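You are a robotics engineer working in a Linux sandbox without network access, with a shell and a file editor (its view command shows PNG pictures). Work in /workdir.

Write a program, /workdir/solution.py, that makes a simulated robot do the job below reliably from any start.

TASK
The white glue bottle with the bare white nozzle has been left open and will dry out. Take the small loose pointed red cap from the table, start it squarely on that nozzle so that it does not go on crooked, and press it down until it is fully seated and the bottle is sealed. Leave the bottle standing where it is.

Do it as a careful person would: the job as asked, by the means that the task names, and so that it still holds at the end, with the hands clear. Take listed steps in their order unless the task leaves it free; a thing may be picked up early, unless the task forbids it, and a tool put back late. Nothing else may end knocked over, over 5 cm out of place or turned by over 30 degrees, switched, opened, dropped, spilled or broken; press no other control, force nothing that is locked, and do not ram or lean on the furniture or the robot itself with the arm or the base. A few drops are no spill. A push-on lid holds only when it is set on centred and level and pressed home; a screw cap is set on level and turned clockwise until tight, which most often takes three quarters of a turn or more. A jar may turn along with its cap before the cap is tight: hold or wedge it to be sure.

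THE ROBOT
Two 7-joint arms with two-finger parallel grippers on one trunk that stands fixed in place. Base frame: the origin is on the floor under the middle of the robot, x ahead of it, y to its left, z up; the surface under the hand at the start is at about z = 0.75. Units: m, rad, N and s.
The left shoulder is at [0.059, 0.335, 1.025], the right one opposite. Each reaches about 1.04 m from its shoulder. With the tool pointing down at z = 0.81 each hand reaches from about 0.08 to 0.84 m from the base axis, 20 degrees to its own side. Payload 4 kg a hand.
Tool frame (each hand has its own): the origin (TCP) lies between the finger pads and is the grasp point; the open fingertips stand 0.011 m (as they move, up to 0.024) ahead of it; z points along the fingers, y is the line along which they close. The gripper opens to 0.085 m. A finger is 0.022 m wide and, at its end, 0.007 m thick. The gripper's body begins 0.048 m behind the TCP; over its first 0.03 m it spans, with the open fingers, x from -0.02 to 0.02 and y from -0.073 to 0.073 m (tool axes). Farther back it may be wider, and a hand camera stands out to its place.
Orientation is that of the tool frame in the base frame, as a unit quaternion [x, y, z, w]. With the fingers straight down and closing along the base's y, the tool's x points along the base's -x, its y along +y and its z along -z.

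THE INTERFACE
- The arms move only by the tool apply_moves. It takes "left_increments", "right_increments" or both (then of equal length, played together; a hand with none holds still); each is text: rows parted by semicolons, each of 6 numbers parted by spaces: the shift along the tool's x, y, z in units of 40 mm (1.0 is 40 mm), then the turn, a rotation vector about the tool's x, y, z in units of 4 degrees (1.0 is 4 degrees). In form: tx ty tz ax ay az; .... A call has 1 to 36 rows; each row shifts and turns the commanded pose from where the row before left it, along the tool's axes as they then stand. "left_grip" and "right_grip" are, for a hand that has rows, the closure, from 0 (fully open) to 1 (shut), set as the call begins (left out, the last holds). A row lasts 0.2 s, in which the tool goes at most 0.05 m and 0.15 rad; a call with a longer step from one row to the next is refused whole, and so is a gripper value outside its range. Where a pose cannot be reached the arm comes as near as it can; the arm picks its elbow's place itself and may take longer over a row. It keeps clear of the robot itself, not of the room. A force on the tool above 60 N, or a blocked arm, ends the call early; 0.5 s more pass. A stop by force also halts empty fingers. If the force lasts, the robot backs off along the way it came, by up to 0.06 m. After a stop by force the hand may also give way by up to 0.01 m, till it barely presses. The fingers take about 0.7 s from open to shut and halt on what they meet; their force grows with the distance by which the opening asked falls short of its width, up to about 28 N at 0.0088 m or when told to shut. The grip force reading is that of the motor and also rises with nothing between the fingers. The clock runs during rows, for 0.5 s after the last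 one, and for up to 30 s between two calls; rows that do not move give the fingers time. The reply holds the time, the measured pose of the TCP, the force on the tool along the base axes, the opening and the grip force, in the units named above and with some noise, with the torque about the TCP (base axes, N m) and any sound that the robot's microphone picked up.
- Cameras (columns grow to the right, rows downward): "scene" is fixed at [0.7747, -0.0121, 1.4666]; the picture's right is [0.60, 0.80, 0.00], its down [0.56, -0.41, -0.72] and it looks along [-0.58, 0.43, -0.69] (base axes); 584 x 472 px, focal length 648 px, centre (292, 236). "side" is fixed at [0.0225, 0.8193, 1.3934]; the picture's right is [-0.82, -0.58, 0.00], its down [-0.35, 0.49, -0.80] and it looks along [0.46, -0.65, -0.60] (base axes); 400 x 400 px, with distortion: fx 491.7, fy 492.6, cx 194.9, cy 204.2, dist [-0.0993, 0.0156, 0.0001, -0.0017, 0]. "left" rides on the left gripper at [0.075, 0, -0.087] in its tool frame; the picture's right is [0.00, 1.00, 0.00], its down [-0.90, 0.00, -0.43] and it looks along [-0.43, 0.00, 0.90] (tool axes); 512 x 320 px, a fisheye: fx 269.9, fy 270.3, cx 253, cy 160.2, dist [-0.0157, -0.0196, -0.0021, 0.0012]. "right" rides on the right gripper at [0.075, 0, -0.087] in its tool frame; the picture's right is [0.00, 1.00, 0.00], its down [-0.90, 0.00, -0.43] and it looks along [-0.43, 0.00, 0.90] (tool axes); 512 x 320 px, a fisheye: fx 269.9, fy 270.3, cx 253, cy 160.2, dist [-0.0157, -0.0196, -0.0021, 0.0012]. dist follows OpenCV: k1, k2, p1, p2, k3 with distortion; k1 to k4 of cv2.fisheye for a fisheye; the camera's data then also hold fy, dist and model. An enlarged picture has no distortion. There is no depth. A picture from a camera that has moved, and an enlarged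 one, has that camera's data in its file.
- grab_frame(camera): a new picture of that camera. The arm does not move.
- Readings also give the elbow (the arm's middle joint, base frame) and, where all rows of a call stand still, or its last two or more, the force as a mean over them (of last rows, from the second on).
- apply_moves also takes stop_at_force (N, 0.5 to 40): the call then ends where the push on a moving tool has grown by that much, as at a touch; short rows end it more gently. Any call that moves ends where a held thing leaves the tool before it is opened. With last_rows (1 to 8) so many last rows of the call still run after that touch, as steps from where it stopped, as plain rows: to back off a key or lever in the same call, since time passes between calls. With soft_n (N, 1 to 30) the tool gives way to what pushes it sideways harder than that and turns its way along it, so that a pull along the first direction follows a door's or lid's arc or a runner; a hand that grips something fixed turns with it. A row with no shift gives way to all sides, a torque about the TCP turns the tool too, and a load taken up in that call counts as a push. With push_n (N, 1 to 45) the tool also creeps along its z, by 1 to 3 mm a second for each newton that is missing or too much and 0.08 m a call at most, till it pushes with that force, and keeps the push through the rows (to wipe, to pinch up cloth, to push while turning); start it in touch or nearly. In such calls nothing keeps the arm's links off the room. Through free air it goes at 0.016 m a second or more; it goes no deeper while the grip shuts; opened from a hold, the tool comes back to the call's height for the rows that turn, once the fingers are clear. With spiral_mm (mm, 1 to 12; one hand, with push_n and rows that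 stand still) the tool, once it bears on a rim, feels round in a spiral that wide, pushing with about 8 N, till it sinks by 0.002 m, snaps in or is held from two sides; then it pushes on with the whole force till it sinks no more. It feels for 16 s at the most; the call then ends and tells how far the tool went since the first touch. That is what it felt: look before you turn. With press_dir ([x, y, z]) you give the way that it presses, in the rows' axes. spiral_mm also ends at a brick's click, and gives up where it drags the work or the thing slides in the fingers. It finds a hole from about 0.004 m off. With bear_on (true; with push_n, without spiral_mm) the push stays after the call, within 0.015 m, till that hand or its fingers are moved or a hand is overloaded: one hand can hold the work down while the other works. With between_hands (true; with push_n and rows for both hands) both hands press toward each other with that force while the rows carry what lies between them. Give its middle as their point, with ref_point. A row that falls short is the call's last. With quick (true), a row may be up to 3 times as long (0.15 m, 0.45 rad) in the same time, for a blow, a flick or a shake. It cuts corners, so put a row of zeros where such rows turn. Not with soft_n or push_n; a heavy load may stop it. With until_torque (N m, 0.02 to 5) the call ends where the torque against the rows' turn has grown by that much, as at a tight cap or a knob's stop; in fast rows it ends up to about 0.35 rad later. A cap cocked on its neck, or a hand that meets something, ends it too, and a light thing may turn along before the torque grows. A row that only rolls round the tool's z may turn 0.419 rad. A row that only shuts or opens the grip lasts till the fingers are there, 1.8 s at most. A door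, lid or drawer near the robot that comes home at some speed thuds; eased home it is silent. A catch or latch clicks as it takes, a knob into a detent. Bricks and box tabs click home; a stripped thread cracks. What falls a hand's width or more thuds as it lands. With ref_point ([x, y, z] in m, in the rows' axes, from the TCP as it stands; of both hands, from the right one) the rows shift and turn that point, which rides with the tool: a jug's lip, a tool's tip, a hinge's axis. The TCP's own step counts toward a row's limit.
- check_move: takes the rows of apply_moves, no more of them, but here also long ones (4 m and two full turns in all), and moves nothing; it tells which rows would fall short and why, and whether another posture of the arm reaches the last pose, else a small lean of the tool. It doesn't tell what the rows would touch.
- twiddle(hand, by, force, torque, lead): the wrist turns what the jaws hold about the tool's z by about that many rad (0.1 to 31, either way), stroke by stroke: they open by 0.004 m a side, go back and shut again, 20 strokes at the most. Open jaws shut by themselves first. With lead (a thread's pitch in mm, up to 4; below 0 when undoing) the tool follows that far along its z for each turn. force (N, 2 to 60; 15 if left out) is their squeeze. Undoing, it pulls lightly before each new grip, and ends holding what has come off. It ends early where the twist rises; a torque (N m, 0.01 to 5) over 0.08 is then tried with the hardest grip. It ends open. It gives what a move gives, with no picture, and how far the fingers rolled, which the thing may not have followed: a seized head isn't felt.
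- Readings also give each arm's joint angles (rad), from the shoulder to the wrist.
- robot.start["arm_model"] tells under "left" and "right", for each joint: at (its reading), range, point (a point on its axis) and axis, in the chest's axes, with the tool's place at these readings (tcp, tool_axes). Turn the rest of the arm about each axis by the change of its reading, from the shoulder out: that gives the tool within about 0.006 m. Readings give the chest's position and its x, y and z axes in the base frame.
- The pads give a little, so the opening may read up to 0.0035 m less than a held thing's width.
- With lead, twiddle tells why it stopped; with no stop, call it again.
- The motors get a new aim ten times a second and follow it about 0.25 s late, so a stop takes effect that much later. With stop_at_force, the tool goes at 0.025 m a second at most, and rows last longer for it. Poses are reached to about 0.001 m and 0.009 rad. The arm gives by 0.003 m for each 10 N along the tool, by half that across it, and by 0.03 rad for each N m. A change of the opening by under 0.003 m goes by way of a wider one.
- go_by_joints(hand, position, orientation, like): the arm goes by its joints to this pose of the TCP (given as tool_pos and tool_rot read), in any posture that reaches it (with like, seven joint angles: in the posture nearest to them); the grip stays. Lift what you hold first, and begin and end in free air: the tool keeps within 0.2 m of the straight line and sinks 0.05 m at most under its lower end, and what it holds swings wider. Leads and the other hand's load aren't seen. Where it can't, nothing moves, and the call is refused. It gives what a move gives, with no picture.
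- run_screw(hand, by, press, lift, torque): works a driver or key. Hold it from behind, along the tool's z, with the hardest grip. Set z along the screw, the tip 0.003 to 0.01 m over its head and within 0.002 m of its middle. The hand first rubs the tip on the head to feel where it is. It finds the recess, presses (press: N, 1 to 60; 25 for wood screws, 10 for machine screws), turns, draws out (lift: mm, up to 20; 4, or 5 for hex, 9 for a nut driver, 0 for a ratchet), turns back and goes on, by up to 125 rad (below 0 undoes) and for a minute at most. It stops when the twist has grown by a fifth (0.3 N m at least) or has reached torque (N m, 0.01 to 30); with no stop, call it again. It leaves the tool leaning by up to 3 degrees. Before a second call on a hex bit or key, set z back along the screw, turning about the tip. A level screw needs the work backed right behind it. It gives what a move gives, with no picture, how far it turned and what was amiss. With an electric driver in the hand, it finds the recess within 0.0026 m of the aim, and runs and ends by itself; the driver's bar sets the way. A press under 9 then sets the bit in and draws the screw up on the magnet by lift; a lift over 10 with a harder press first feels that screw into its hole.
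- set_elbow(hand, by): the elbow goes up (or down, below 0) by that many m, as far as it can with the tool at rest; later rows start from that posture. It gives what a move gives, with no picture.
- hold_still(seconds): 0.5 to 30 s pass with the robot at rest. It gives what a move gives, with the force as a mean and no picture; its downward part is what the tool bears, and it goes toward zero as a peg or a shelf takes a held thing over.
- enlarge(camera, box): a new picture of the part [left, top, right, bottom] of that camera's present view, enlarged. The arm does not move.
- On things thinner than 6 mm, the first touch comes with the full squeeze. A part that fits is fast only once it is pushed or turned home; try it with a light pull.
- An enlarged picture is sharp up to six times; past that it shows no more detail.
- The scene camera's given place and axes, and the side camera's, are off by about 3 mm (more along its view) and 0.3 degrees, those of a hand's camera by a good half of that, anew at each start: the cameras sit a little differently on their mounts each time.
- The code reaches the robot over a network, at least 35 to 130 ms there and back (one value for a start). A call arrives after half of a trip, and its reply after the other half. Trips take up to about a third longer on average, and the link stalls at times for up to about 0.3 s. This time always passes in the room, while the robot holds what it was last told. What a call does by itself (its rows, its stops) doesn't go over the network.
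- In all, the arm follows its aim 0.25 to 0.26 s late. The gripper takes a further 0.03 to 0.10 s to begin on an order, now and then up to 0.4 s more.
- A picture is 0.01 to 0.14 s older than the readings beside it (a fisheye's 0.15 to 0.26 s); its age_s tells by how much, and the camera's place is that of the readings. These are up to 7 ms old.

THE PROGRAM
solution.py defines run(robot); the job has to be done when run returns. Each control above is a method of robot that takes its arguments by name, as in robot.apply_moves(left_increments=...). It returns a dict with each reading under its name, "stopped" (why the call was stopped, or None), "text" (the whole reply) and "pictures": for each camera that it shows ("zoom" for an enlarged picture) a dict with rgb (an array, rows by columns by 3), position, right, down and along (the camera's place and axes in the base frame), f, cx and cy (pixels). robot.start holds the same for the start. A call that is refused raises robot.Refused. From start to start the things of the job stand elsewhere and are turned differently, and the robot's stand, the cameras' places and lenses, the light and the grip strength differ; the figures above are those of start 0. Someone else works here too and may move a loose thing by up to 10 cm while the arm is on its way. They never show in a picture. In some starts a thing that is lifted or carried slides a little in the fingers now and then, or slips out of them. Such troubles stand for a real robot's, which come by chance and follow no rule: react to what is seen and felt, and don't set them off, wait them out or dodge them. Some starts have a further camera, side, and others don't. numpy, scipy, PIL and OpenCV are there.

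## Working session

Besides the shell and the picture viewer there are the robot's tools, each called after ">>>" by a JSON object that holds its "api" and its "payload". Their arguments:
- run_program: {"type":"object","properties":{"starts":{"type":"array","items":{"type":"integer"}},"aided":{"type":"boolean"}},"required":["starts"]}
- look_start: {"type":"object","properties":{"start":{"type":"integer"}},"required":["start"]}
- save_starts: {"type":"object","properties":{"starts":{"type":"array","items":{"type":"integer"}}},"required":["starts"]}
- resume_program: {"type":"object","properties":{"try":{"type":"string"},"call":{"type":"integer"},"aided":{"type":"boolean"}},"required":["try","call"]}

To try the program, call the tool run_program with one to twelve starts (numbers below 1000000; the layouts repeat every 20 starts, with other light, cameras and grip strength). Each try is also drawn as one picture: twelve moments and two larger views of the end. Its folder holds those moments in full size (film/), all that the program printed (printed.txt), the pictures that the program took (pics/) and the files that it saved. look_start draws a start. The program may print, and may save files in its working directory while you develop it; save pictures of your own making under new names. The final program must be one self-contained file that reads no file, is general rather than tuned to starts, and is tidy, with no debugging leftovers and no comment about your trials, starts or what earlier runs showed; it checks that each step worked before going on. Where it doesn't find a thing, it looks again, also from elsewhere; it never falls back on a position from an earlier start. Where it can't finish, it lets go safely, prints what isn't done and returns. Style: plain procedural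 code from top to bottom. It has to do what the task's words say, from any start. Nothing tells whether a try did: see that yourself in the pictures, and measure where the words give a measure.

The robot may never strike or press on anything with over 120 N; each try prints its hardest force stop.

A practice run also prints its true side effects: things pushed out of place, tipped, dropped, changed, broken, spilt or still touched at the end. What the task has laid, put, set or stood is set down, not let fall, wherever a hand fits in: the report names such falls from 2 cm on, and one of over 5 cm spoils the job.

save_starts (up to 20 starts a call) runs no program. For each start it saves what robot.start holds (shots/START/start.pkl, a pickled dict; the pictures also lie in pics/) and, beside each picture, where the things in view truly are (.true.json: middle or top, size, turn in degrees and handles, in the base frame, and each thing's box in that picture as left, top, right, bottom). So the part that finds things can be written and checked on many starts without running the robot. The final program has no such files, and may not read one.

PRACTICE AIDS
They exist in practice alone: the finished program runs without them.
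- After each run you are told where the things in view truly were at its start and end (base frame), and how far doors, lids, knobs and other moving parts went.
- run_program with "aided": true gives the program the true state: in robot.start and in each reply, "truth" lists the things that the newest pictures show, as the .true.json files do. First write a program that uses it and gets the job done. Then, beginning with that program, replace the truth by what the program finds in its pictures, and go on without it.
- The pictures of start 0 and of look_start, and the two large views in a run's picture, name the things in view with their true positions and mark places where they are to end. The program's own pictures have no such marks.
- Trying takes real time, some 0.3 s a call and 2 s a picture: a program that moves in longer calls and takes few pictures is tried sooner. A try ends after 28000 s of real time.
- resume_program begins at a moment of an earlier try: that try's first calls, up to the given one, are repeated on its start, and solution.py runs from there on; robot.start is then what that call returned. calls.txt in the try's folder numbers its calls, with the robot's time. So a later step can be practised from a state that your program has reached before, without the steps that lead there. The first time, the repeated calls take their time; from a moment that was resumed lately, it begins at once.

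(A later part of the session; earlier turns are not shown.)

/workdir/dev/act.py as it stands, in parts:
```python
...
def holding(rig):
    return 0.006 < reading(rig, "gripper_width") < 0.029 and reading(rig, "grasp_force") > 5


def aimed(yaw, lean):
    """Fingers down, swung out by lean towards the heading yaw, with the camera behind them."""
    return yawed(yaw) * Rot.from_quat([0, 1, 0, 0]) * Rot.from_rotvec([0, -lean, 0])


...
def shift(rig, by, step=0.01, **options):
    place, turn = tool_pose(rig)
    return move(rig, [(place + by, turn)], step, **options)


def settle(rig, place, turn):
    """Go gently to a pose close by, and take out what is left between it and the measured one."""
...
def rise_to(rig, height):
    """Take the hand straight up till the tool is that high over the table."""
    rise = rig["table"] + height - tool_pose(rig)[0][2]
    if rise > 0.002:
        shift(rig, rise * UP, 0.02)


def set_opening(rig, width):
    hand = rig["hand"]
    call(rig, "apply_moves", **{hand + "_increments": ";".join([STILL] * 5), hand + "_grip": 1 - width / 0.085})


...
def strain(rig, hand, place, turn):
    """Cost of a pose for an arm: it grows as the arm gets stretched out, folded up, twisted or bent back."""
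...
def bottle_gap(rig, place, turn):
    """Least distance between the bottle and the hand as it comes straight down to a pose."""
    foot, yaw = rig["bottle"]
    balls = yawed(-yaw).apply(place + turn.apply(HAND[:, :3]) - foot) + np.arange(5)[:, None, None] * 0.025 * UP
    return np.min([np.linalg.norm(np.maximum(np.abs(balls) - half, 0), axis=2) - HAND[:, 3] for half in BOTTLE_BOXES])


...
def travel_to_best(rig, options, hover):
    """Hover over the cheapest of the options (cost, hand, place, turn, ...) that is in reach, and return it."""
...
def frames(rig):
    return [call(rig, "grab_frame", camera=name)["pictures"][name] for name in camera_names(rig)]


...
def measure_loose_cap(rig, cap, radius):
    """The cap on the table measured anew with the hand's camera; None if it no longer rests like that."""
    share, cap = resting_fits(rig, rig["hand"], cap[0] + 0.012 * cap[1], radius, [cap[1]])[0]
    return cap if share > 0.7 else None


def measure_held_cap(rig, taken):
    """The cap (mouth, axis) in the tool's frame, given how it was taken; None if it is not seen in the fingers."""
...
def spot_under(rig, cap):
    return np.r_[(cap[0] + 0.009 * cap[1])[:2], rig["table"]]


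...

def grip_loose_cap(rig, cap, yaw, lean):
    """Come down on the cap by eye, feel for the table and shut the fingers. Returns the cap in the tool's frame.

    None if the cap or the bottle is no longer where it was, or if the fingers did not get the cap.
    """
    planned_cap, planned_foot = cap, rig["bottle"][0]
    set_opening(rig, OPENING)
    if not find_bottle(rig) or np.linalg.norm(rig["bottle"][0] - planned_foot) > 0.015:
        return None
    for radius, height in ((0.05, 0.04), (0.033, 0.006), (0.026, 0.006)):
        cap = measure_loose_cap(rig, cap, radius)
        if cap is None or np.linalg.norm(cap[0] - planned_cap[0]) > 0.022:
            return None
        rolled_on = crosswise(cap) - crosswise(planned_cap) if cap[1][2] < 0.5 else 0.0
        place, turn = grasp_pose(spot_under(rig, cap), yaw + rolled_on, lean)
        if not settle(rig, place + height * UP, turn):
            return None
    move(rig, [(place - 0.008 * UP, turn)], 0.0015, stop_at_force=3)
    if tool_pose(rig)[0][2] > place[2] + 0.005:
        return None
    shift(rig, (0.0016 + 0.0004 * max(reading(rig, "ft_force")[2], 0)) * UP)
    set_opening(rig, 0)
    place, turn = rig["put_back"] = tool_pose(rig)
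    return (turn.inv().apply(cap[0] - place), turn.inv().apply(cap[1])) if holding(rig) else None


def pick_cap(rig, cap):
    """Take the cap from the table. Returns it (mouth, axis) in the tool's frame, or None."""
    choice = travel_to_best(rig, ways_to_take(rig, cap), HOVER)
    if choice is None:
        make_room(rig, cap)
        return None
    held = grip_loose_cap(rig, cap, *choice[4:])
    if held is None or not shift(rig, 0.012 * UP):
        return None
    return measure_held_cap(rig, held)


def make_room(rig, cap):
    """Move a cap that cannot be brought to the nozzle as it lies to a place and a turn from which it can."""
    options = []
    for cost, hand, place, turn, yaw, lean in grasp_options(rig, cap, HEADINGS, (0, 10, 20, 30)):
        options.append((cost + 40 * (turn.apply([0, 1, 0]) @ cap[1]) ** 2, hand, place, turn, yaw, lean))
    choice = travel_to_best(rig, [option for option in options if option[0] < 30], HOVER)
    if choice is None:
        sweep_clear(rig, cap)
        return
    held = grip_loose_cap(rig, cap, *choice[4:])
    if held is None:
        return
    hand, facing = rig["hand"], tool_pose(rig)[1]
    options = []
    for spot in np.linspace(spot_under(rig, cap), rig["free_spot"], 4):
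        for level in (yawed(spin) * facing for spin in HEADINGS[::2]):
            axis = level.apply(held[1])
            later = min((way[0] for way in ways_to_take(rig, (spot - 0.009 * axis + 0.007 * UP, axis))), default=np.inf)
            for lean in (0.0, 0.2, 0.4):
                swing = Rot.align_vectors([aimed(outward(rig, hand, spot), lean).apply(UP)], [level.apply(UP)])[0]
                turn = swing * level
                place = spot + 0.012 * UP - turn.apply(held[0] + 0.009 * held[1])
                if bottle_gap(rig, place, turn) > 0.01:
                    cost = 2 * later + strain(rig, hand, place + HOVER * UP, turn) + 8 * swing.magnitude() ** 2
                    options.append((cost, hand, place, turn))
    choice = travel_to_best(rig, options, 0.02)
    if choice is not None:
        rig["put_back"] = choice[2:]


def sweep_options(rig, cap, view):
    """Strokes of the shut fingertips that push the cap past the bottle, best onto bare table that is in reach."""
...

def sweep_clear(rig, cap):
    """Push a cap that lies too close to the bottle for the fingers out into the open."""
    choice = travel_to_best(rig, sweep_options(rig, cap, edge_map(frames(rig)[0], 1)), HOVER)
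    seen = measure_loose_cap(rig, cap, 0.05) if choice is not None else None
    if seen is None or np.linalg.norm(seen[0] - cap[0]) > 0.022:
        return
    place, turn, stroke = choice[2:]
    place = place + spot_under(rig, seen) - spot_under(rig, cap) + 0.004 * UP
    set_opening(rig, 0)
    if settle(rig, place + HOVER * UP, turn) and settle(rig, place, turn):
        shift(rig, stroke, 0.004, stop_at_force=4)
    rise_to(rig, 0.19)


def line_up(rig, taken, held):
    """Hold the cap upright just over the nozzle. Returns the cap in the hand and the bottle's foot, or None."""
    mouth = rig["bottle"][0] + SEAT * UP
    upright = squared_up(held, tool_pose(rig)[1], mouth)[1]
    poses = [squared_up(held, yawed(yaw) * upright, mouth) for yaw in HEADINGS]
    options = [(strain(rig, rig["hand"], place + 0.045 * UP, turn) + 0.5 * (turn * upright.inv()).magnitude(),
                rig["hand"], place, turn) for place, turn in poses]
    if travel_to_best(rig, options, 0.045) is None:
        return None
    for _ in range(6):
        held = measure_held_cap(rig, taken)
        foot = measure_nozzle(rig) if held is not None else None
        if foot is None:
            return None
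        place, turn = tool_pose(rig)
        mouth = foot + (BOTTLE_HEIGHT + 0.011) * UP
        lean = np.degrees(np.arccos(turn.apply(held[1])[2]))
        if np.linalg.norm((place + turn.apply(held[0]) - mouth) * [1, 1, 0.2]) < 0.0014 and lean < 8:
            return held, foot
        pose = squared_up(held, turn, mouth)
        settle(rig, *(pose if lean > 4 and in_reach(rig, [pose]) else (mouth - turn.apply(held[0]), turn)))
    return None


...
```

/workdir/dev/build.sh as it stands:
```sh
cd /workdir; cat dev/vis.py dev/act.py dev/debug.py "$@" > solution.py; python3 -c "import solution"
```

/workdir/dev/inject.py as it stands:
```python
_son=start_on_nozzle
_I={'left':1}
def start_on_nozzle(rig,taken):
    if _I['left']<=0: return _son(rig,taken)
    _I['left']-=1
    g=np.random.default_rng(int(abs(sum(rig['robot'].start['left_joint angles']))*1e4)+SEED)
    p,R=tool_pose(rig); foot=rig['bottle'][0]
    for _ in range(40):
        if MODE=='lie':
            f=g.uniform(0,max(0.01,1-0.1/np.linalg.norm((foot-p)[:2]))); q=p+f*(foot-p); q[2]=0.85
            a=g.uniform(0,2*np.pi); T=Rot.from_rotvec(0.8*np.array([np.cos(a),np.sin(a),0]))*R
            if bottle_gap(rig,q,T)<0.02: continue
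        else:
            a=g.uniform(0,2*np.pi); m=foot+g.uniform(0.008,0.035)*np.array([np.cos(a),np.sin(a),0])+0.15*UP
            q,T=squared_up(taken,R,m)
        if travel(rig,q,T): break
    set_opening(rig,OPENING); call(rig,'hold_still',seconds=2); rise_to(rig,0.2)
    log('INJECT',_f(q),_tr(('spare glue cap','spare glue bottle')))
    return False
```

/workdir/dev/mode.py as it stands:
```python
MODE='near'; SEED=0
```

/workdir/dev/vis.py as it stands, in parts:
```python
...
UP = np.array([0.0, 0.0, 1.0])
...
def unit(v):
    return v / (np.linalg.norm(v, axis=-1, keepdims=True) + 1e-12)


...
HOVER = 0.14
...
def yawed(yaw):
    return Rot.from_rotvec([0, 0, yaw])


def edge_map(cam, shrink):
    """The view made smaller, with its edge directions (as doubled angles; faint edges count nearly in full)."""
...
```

```bash
cd /workdir && python3 - <<'E'
p='dev/act.py'; s=open(p).read()
s=s.replace('''    choice = travel_to_best(rig, [option for option in options if option[0] < 30], HOVER)
    if choice is None:
        sweep_clear(rig, cap)
        return
    held = grip_loose_cap(rig, cap, *choice[4:])
    if held is None:
        return
''','''    choice = travel_to_best(rig, [option for option in options if option[0] < 20], HOVER)
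    if choice is None and not sweep_clear(rig, cap):
        choice = travel_to_best(rig, options, HOVER)
    held = lift_cap(rig, cap, *choice[4:]) if choice is not None else None
    if held is None:
        return
''')
s=s.replace('''    held = grip_loose_cap(rig, cap, *choice[4:])
    if held is None or not shift(rig, 0.012 * UP):
        return None
    return measure_held_cap(rig, held)
''','''    return lift_cap(rig, cap, *choice[4:])
''')
s=s.replace('''def grip_loose_cap(rig, cap, yaw, lean):
    """Come down on the cap by eye, feel for the table and shut the fingers. Returns the cap in the tool's frame.
''','''def lift_cap(rig, cap, yaw, lean):
    """Come down on the cap by eye, feel for the table, grip and lift a little. Returns the cap in the tool's frame.
''')
s=s.replace('''    return (turn.inv().apply(cap[0] - place), turn.inv().apply(cap[1])) if holding(rig) else None
''','''    if not holding(rig) or not shift(rig, 0.012 * UP):
        return None
    return measure_held_cap(rig, (turn.inv().apply(cap[0] - place), turn.inv().apply(cap[1])))
''')
a=s.index("def sweep_clear("); b=s.index("def line_up(")
s=s[:a]+'''def sweep_clear(rig, cap):
    """Push a cap that lies too close to the bottle for the fingers out into the open. False if out of reach."""
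    choice = travel_to_best(rig, sweep_options(rig, cap, edge_map(frames(rig)[0], 1)), HOVER)
    if choice is None:
        return False
    place, turn, stroke = choice[2:]
    seen = measure_loose_cap(rig, cap, 0.05)
    if seen is not None and np.linalg.norm(seen[0] - cap[0]) < 0.022:
        place = place + spot_under(rig, seen) - spot_under(rig, cap) + 0.004 * UP
        set_opening(rig, 0)
        if settle(rig, place + HOVER * UP, turn) and settle(rig, place, turn):
            shift(rig, stroke, 0.004, stop_at_force=4)
        rise_to(rig, 0.19)
    return True


'''+s[b:]
open(p,'w').write(s)
for p in('dev/debug.py','dev/sum.py'):
    s=open(p).read().replace('grip_loose_cap','lift_cap'); open(p,'w').write(s)
p='dev/inject.py'; s=open(p).read()
s=s.replace("for _ in range(40):","for _ in range(3000):").replace("        else:\n            a=g","""        elif MODE=='tight':
            v=g.uniform(-.05,.05,2); d=np.linalg.norm(np.maximum(np.abs(v)-[.0285,.015],0))
            if not .014<d<.022 or (yawed(rig['bottle'][1]).apply([*v,0]))@unit(foot*[1,1,0])<0: continue
            T=aimed(g.uniform(-3.14,3.14),g.uniform(0,.6))*yawed(g.uniform(-.3,.3)); q=foot+yawed(rig['bottle'][1]).apply([*v,.012])-T.apply(taken[0])
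            if bottle_gap(rig,q,T)<.004 or strain(rig,rig['hand'],q+.1*UP,T)>12: continue
        else:
            a=g""")
s+='''
_pc=pick_cap
def pick_cap(rig,cap):
    if MODE=='tight' and _I['left']==0:
        _I['left']=-1; sweep_clear(rig,cap); return None
    return _pc(rig,cap)
'''
open(p,'w').write(s)
E
echo "MODE='tight'; SEED=0" > dev/mode.py; bash dev/build.sh dev/inject.py dev/mode.py;  awk 'length>120{print FILENAME": "FNR}' dev/vis.py dev/act.py
```

```text
(no output)
```

>>> {"api": "run_program", "payload": {"starts": [40,41,44,47,49,52], "aided": true}}

```text
start 40: the program ran to its end; ended at 287 s after 201 calls; force stops 0; side effects: none; picture: runs/021_start40/film.png
truly, at the start (base frame, m): spare glue bottle middle [0.443, 0.293, 0.814], turned 27.0 degrees; spare glue cap middle [0.39, 0.55, 0.763], turned 90.0 degrees; tape roll middle [0.66, 0.606, 0.802], turned to -0.0 degrees (shut 0.0, open 360.0); tape dispenser middle [0.642, 0.605, 0.782], turned -178.0 degrees; paste cap middle [0.572, 0.465, 0.765], turned 112.0 degrees; pen cap middle [0.643, 0.648, 0.757], turned 89.0 degrees; clear key middle [0.561, 0.369, 0.803], slid to -0.0 (shut 0.0, open 0.006); paper paste bottle middle [0.625, 0.486, 0.765], turned 112.0 degrees; count key middle [0.561, 0.346, 0.804], slid to -0.0 (shut 0.0, open 0.006); tally counter middle [0.565, 0.355, 0.773], turned 90.0 degrees; ballpoint pen middle [0.697, 0.653, 0.755], turned 89.0 degrees; clear plastic bag middle [0.674, 0.768, 0.772]; ink pad middle [0.61, 0.035, 0.758], turned 90.0 degrees; banded pouch stack middle [0.698, 0.754, 0.774], turned 90.0 degrees; green plastic bag middle [0.657, 0.776, 0.75]; rubber stamp middle [0.655, 0.122, 0.789], turned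 152.0 degrees
truly, at the end (base frame, m): spare glue bottle middle [0.443, 0.293, 0.814], turned 27.0 degrees; spare glue cap middle [0.443, 0.293, 0.872], turned -155.0 degrees; count key middle [0.561, 0.346, 0.804], slid to -0.0 (shut 0.0, open 0.006); clear key middle [0.561, 0.369, 0.803], slid to -0.0 (shut 0.0, open 0.006); tally counter middle [0.565, 0.355, 0.773], turned 90.0 degrees; batch card middle [0.588, 0.195, 0.75], turned -118.0 degrees; paste cap middle [0.572, 0.465, 0.765], turned 112.0 degrees; rubber stamp middle [0.655, 0.122, 0.789], turned 152.0 degrees; paper paste bottle middle [0.625, 0.486, 0.765], turned 112.0 degrees; ink pad middle [0.61, 0.035, 0.758], turned 90.0 degrees; tape roll middle [0.66, 0.606, 0.802], turned to -0.0 degrees (shut 0.0, open 360.0); tape dispenser middle [0.642, 0.605, 0.782], turned -178.0 degrees
truly, parts that move: tape roll turns from 0 (shut) to 360 (open) degrees: -0 at the start, -0 to -0 on the way, -0 at the end; clear key slides from 0 (shut) to 6 (open) mm: -0 at the start, -0 to -0 on the way, -0 at the end; count key slides from 0 (shut) to 6 (open) mm: -0 at the start, -0 to -0 on the way, -0 at the end
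The cap is seated and the bottle is sealed.

start 41: the program ran to its end; ended at 192 s after 122 calls; force stops 0; side effects: none; picture: runs/021_start41/film.png
truly, at the start (base frame, m): spare glue bottle middle [0.585, -0.121, 0.814], turned 117.0 degrees; batch card middle [0.624, -0.278, 0.75], turned -163.0 degrees; rubber stamp middle [0.62, -0.377, 0.789], turned 107.0 degrees; ink pad middle [0.527, -0.407, 0.758], turned 45.0 degrees; count key middle [0.712, -0.152, 0.804], slid to -0.0 (shut 0.0, open 0.006); clear key middle [0.728, -0.136, 0.803], slid to -0.0 (shut 0.0, open 0.006); tally counter middle [0.721, -0.149, 0.773], turned 45.0 degrees; paste cap middle [0.803, -0.076, 0.765], turned 67.0 degrees
truly, at the end (base frame, m): spare glue bottle middle [0.584, -0.121, 0.814], turned 117.0 degrees; spare glue cap middle [0.584, -0.121, 0.872], turned 15.0 degrees; count key middle [0.712, -0.152, 0.804], slid to -0.0 (shut 0.0, open 0.006); clear key middle [0.728, -0.136, 0.803], slid to -0.0 (shut 0.0, open 0.006); tally counter middle [0.721, -0.149, 0.773], turned 45.0 degrees; batch card middle [0.624, -0.278, 0.75], turned -163.0 degrees; paste cap middle [0.803, -0.076, 0.765], turned 67.0 degrees; rubber stamp middle [0.62, -0.377, 0.789], turned 107.0 degrees; paper paste bottle middle [0.856, -0.099, 0.765], turned 67.0 degrees; ink pad middle [0.527, -0.407, 0.758], turned 45.0 degrees; tape roll middle [0.966, -0.039, 0.802], turned to -0.0 degrees (shut 0.0, open 360.0); tape dispenser middle [0.953, -0.027, 0.782], turned 137.0 degrees
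truly, parts that move: count key slides from 0 (shut) to 6 (open) mm: -0 at the start, -0 to -0 on the way, -0 at the end; clear key slides from 0 (shut) to 6 (open) mm: -0 at the start, -0 to -0 on the way, -0 at the end; tape roll turns from 0 (shut) to 360 (open) degrees: -0 at the start, -0 to -0 on the way, -0 at the end
The cap is seated and the bottle is sealed.

start 44: the program ran to its end; ended at 292 s after 236 calls; force stops 0; side effects: none; picture: runs/021_start44/film.png
truly, at the start (base frame, m): spare glue bottle middle [0.545, -0.221, 0.814], turned 37.0 degrees; batch card middle [0.624, -0.349, 0.75], turned -163.0 degrees; count key middle [0.712, -0.223, 0.804], slid to -0.0 (shut 0.0, open 0.006); rubber stamp middle [0.62, -0.448, 0.789], turned 107.0 degrees; clear key middle [0.728, -0.207, 0.803], slid to -0.0 (shut 0.0, open 0.006); ink pad middle [0.527, -0.478, 0.758], turned 45.0 degrees; tally counter middle [0.721, -0.219, 0.773], turned 45.0 degrees; spare glue cap middle [0.735, 0.042, 0.763], turned 45.0 degrees
truly, at the end (base frame, m): spare glue bottle middle [0.546, -0.222, 0.814], turned 35.0 degrees; spare glue cap middle [0.546, -0.222, 0.872], turned -44.0 degrees; count key middle [0.712, -0.223, 0.804], slid to -0.0 (shut 0.0, open 0.006); clear key middle [0.728, -0.207, 0.803], slid to -0.0 (shut 0.0, open 0.006); tally counter middle [0.721, -0.219, 0.773], turned 45.0 degrees; batch card middle [0.624, -0.349, 0.75], turned -163.0 degrees; rubber stamp middle [0.62, -0.448, 0.789], turned 107.0 degrees; paste cap middle [0.803, -0.147, 0.765], turned 67.0 degrees; ink pad middle [0.527, -0.478, 0.758], turned 45.0 degrees; paper paste bottle middle [0.856, -0.169, 0.765], turned 67.0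 degrees
truly, parts that move: count key slides from 0 (shut) to 6 (open) mm: -0 at the start, -0 to -0 on the way, -0 at the end; clear key slides from 0 (shut) to 6 (open) mm: -0 at the start, -0 to -0 on the way, -0 at the end; tape roll turns from 0 (shut) to 360 (open) degrees: -0 at the start, -0 to -0 on the way, -0 at the end
The cap is seated and the bottle is sealed.

start 47: the program ran to its end; ended at 179 s after 121 calls; force stops 0; side effects: none; picture: runs/021_start47/film.png
truly, at the start (base frame, m): spare glue bottle middle [0.496, -0.214, 0.814], turned -148.0 degrees; count key middle [0.677, -0.258, 0.804], slid to -0.0 (shut 0.0, open 0.006); batch card middle [0.589, -0.384, 0.75], turned -163.0 degrees; rubber stamp middle [0.585, -0.483, 0.789], turned 107.0 degrees; tally counter middle [0.686, -0.255, 0.773], turned 45.0 degrees; spare glue cap middle [0.7, 0.007, 0.763], turned 45.0 degrees; ink pad middle [0.492, -0.513, 0.758], turned 45.0 degrees
truly, at the end (base frame, m): spare glue bottle middle [0.496, -0.214, 0.814], turned -148.0 degrees; spare glue cap middle [0.496, -0.214, 0.872], turned -7.0 degrees; count key middle [0.677, -0.258, 0.804], slid to -0.0 (shut 0.0, open 0.006); clear key middle [0.693, -0.242, 0.803], slid to -0.0 (shut 0.0, open 0.006); tally counter middle [0.686, -0.255, 0.773], turned 45.0 degrees; batch card middle [0.589, -0.384, 0.75], turned -163.0 degrees; rubber stamp middle [0.585, -0.483, 0.789], turned 107.0 degrees; paste cap middle [0.768, -0.182, 0.765], turned 67.0 degrees; ink pad middle [0.492, -0.513, 0.758], turned 45.0 degrees; paper paste bottle middle [0.821, -0.205, 0.765], turned 67.0 degrees
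truly, parts that move: count key slides from 0 (shut) to 6 (open) mm: -0 at the start, -0 to -0 on the way, -0 at the end; tape roll turns from 0 (shut) to 360 (open) degrees: -0 at the start, -0 to -0 on the way, -0 at the end; clear key slides from 0 (shut) to 6 (open) mm: -0 at the start, -0 to -0 on the way, -0 at the end
The cap is seated and the bottle is sealed.

start 49: the program ran to its end; ended at 178 s after 123 calls; force stops 0; side effects: none; picture: runs/021_start49/film.png
truly, at the start (base frame, m): spare glue bottle middle [0.499, -0.163, 0.814], turned 36.0 degrees; rubber stamp middle [0.585, -0.412, 0.789], turned 107.0 degrees; batch card middle [0.589, -0.313, 0.75], turned -163.0 degrees; count key middle [0.677, -0.188, 0.804], slid to -0.0 (shut 0.0, open 0.006); ink pad middle [0.492, -0.442, 0.758], turned 45.0 degrees; clear key middle [0.693, -0.171, 0.803], slid to -0.0 (shut 0.0, open 0.006); tally counter middle [0.686, -0.184, 0.773], turned 45.0 degrees; spare glue cap middle [0.7, 0.078, 0.763], turned 45.0 degrees
truly, at the end (base frame, m): spare glue bottle middle [0.499, -0.163, 0.814], turned 36.0 degrees; spare glue cap middle [0.499, -0.163, 0.872], turned -44.0 degrees; count key middle [0.677, -0.188, 0.804], slid to -0.0 (shut 0.0, open 0.006); clear key middle [0.693, -0.171, 0.803], slid to -0.0 (shut 0.0, open 0.006); tally counter middle [0.686, -0.184, 0.773], turned 45.0 degrees; batch card middle [0.589, -0.313, 0.75], turned -163.0 degrees; rubber stamp middle [0.585, -0.412, 0.789], turned 107.0 degrees; paste cap middle [0.768, -0.112, 0.765], turned 67.0 degrees; ink pad middle [0.492, -0.442, 0.758], turned 45.0 degrees; paper paste bottle middle [0.821, -0.134, 0.765], turned 67.0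 degrees
truly, parts that move: count key slides from 0 (shut) to 6 (open) mm: -0 at the start, -0 to -0 on the way, -0 at the end; clear key slides from 0 (shut) to 6 (open) mm: -0 at the start, -0 to -0 on the way, -0 at the end; tape roll turns from 0 (shut) to 360 (open) degrees: -0 at the start, -0 to -0 on the way, -0 at the end
The cap is seated and the bottle is sealed.

start 52: the program ran to its end; ended at 175 s after 119 calls; force stops 0; side effects: none; picture: runs/021_start52/film.png
truly, at the start (base frame, m): spare glue bottle middle [0.357, 0.363, 0.814], turned 127.0 degrees; spare glue cap middle [0.44, 0.5, 0.763], turned 90.0 degrees; paste cap middle [0.622, 0.414, 0.765], turned 112.0 degrees; tape roll middle [0.71, 0.555, 0.802], turned to -0.0 degrees (shut 0.0, open 360.0); tape dispenser middle [0.693, 0.555, 0.782], turned -178.0 degrees; clear key middle [0.611, 0.319, 0.803], slid to -0.0 (shut 0.0, open 0.006); count key middle [0.611, 0.296, 0.804], slid to -0.0 (shut 0.0, open 0.006); paper paste bottle middle [0.675, 0.436, 0.765], turned 112.0 degrees; pen cap middle [0.693, 0.598, 0.757], turned 89.0 degrees; tally counter middle [0.615, 0.305, 0.773], turned 90.0 degrees; ballpoint pen middle [0.747, 0.603, 0.755], turned 89.0 degrees; clear plastic bag middle [0.725, 0.718, 0.772]; banded pouch stack middle [0.748, 0.704, 0.774], turned 90.0 degrees; green plastic bag middle [0.707, 0.726, 0.75]; ink pad middle [0.66, -0.015, 0.758], turned 90.0 degrees; batch card middle [0.638, 0.145, 0.75], turned -118.0 degrees
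truly, at the end (base frame, m): spare glue bottle middle [0.357, 0.363, 0.814], turned 127.0 degrees; spare glue cap middle [0.357, 0.363, 0.872], turned -48.0 degrees; clear key middle [0.611, 0.319, 0.803], slid to -0.0 (shut 0.0, open 0.006); count key middle [0.611, 0.296, 0.804], slid to -0.0 (shut 0.0, open 0.006); tally counter middle [0.615, 0.305, 0.773], turned 90.0 degrees; paste cap middle [0.622, 0.414, 0.765], turned 112.0 degrees; paper paste bottle middle [0.675, 0.436, 0.765], turned 112.0 degrees; batch card middle [0.638, 0.145, 0.75], turned -118.0 degrees
truly, parts that move: tape roll turns from 0 (shut) to 360 (open) degrees: -0 at the start, -0 to -0 on the way, -0 at the end; clear key slides from 0 (shut) to 6 (open) mm: -0 at the start, -0 to -0 on the way, -0 at the end; count key slides from 0 (shut) to 6 (open) mm: -0 at the start, -0 to -0 on the way, -0 at the end
The cap is seated and the bottle is sealed.
```

```bash
cd /workdir && python3 dev/sum.py 021; for d in runs/021*; do echo $d; sed -n '/INJECT/,/sweep_clear/p' $d/log.txt | grep -v "^     match\|resting_fits" | cut -c1-200; done
```

```text
021_start40 noreach1 stand stand SWEEP LYING travel_to_best- ROOM LYING g1.7/2 snap2 g1.0/1 | The cap is seated and the bottle is sealed.
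021_start41 noreach1 stand stand SWEEP stand g0.9/0 snap1 g-0.0/0 | The cap is seated and the bottle is sealed.
021_start44 noreach33 stand stand SWEEP LYING travel_to_best- travel_to_best- SWEEP ROOM LYING OOR cap_on_bottle- g1.7/1 snap1 g0.4/1 | The cap is seated and the bottle is sealed.
021_start47 noreach1 stand stand SWEEP stand g0.6/1 snap2 g-0.2/0 | The cap is seated and the bottle is sealed.
021_start49 noreach1 stand stand SWEEP stand g1.1/2 snap14 g0.1/1 | The cap is seated and the bottle is sealed.
021_start52 noreach0 stand stand SWEEP stand g1.1/1 snap2 g-0.2/0 | The cap is seated and the bottle is sealed.
runs/021_start40
INJECT [0.4738, 0.3516, 0.7843]  T [0.471, 0.34, 0.763] t0 [0.443, 0.293, 0.814] t0
69.9 let_go None  [0.4724, 0.3506, 0.95][-0.2, 0.1, -0.5] T [0.471, 0.34, 0.763] t0
69.9 find_cap ([0.4776, 0.3416, 0.7485],[-0.0043, 0.0022, 1.0])   T [0.471, 0.34, 0.763] t0
77.1 travel_to_best (6.39,left,[0.5082, 0.343, 0.7763],R[-0.06, -0.34, -0.94],[-0.0788, 0.0139, 0.0])  [0.5093, 0.3433, 0.9169][0.6, -1.2, 0.4] T [0.471, 0.34, 0.763] t0
77.1 measure_loose_cap ([0.469, 0.3373, 0.7484],[-0.0025, 0.0022, 1.0])   T [0.471, 0.34, 0.763] t0
99.0 sweep_clear True  [0.4219, 0.3496, 0.9397][0.4, 0.1, -0.9] T [0.398, 0.339, 0.756] t97
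runs/021_start41
INJECT [0.59, -0.0567, 0.7886]  T [0.589, -0.062, 0.763] t0 [0.585, -0.121, 0.814] t0
77.4 let_go None  [0.589, -0.0553, 0.9528][0.6, 0.5, -0.2] T [0.589, -0.062, 0.763] t0
77.4 find_cap ([0.5818, -0.0534, 0.7477],[0.0073, -0.0013, 1.0])   T [0.589, -0.062, 0.763] t0
85.7 travel_to_best (0.562,left,[0.5526, -0.0627, 0.7763],R[0.17, -0.3, -0.94],[0.0693, 0.04, 0.0])  [0.5516, -0.0623, 0.9152][-0.1, -0.4, 0.2] T [0.589, -0.062, 0.763] t0
85.7 measure_loose_cap ([0.5904, -0.0611, 0.7482],[0.0029, -0.0023, 1.0])   T [0.589, -0.062, 0.763] t0
   ! 103.2 ['stopped in row 8 (left hand): the force on the tool changed by as much as was asked; the c'] [0.5788, -0.0599, 0.7816] [0.1, 0.3, 0.3] 0.0
106.9 sweep_clear True  [0.58, -0.0605, 0.939][0.2, -0.2, -0.2] T [0.592, -0.061, 0.763] t0
runs/021_start44
INJECT [0.559, -0.1788, 0.7866]  T [0.561, -0.183, 0.763] t0 [0.546, -0.222, 0.814] t0
78.3 let_go None  [0.558, -0.1759, 0.9506][0.1, -0.6, 0.7] T [0.561, -0.183, 0.763] t0
78.3 find_cap ([0.555, -0.1862, 0.7503],[0.0031, -0.004, 1.0])   T [0.561, -0.183, 0.763] t0
87.2 travel_to_best (2.95,left,[0.5207, -0.1798, 0.7763],R[0.17, -0.47, -0.87],[0.0752, 0.0274, 0.0])  [0.5224, -0.1814, 0.9166][0.2, 0.7, 0.0] T [0.561, -0.183, 0.763] t0
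87.2 measure_loose_cap ([0.5622, -0.1847, 0.7491],[0.002, -0.005, 1.0])   T [0.561, -0.183, 0.763] t0
111.7 sweep_clear True  [0.6054, -0.1506, 0.939][-0.3, 0.1, 0.5] T [0.594, -0.184, 0.756] t97
runs/021_start47
INJECT [0.5348, -0.1638, 0.7866]  T [0.533, -0.176, 0.763] t0 [0.496, -0.214, 0.814] t0
74.8 let_go None  [0.535, -0.164, 0.9493][0.2, 0.2, -1.0] T [0.533, -0.176, 0.763] t0
74.8 find_cap ([0.5376, -0.1716, 0.7467],[0.0055, -0.0097, 0.9999])   T [0.533, -0.176, 0.763] t0
81.5 travel_to_best (3.98,left,[0.5077, -0.1571, 0.7763],R[-0.0, -0.34, -0.94],[0.08, 0.0, 0.0])  [0.5073, -0.1572, 0.9171][0.4, 0.7, 0.8] T [0.533, -0.176, 0.763] t0
81.5 measure_loose_cap ([0.5351, -0.1776, 0.7472],[-0.0, -0.008, 1.0])   T [0.533, -0.176, 0.763] t0
   ! 94.9 ['stopped in row 8 (left hand): the force on the tool changed by as much as was asked; the c'] [0.5287, -0.163, 0.7808] [-0.4, 0.6, 0.2] 0.0
98.5 sweep_clear True  [0.5279, -0.1607, 0.9389][0.3, 0.5, -0.3] T [0.539, -0.177, 0.763] t0
runs/021_start49
INJECT [0.5175, -0.1145, 0.8002]  T [0.515, -0.113, 0.763] t0 [0.499, -0.163, 0.814] t0
74.1 let_go None  [0.5161, -0.1141, 0.9502][0.3, 0.3, -0.4] T [0.515, -0.113, 0.763] t0
74.1 find_cap ([0.5167, -0.1084, 0.7486],[0.0032, -0.0032, 1.0])   T [0.515, -0.113, 0.763] t0
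84.0 travel_to_best (0.338,left,[0.4859, -0.1149, 0.7763],R[0.25, -0.43, -0.87],[0.0693, 0.04, 0.0])  [0.4868, -0.1147, 0.9159][-0.1, 0.0, 0.2] T [0.515, -0.113, 0.763] t0
84.0 measure_loose_cap ([0.5159, -0.1109, 0.7477],[0.0035, -0.0003, 1.0])   T [0.515, -0.113, 0.763] t0
   ! 97.7 ['stopped in row 7 (left hand): the force on the tool changed by as much as was asked; the c'] [0.5009, -0.1077, 0.7815] [-0.9, -0.2, -0.7] 0.0
101.4 sweep_clear True  [0.4997, -0.1077, 0.9392][-1.3, 0.1, 0.2] T [0.52, -0.112, 0.763] t0
runs/021_start52
INJECT [0.3745, 0.4145, 0.7881]  T [0.37, 0.414, 0.763] t0 [0.357, 0.363, 0.814] t0
74.2 let_go None  [0.3744, 0.4139, 0.9495][0.4, 0.0, -0.1] T [0.37, 0.414, 0.763] t0
74.2 find_cap ([0.3684, 0.4127, 0.7473],[0.0033, 0.0029, 1.0])   T [0.37, 0.414, 0.763] t0
83.5 travel_to_best (6.24,left,[0.3353, 0.4162, 0.7763],R[0.12, -0.32, -0.94],[0.0752, 0.0274, 0.0])  [0.3357, 0.4162, 0.9165][-0.1, -0.1, 0.0] T [0.37, 0.414, 0.763] t0
83.5 measure_loose_cap ([0.3725, 0.4131, 0.7471],[-0.0003, 0.0008, 1.0])   T [0.37, 0.414, 0.763] t0
   ! 99.0 ['stopped in row 7 (left hand): the force on the tool changed by as much as was asked; the c'] [0.3574, 0.422, 0.7805] [0.1, -0.1, 0.2] 0.0
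102.8 sweep_clear True  [0.3582, 0.4231, 0.941][0.1, 0.1, -0.8] T [0.378, 0.413, 0.763] t0
```

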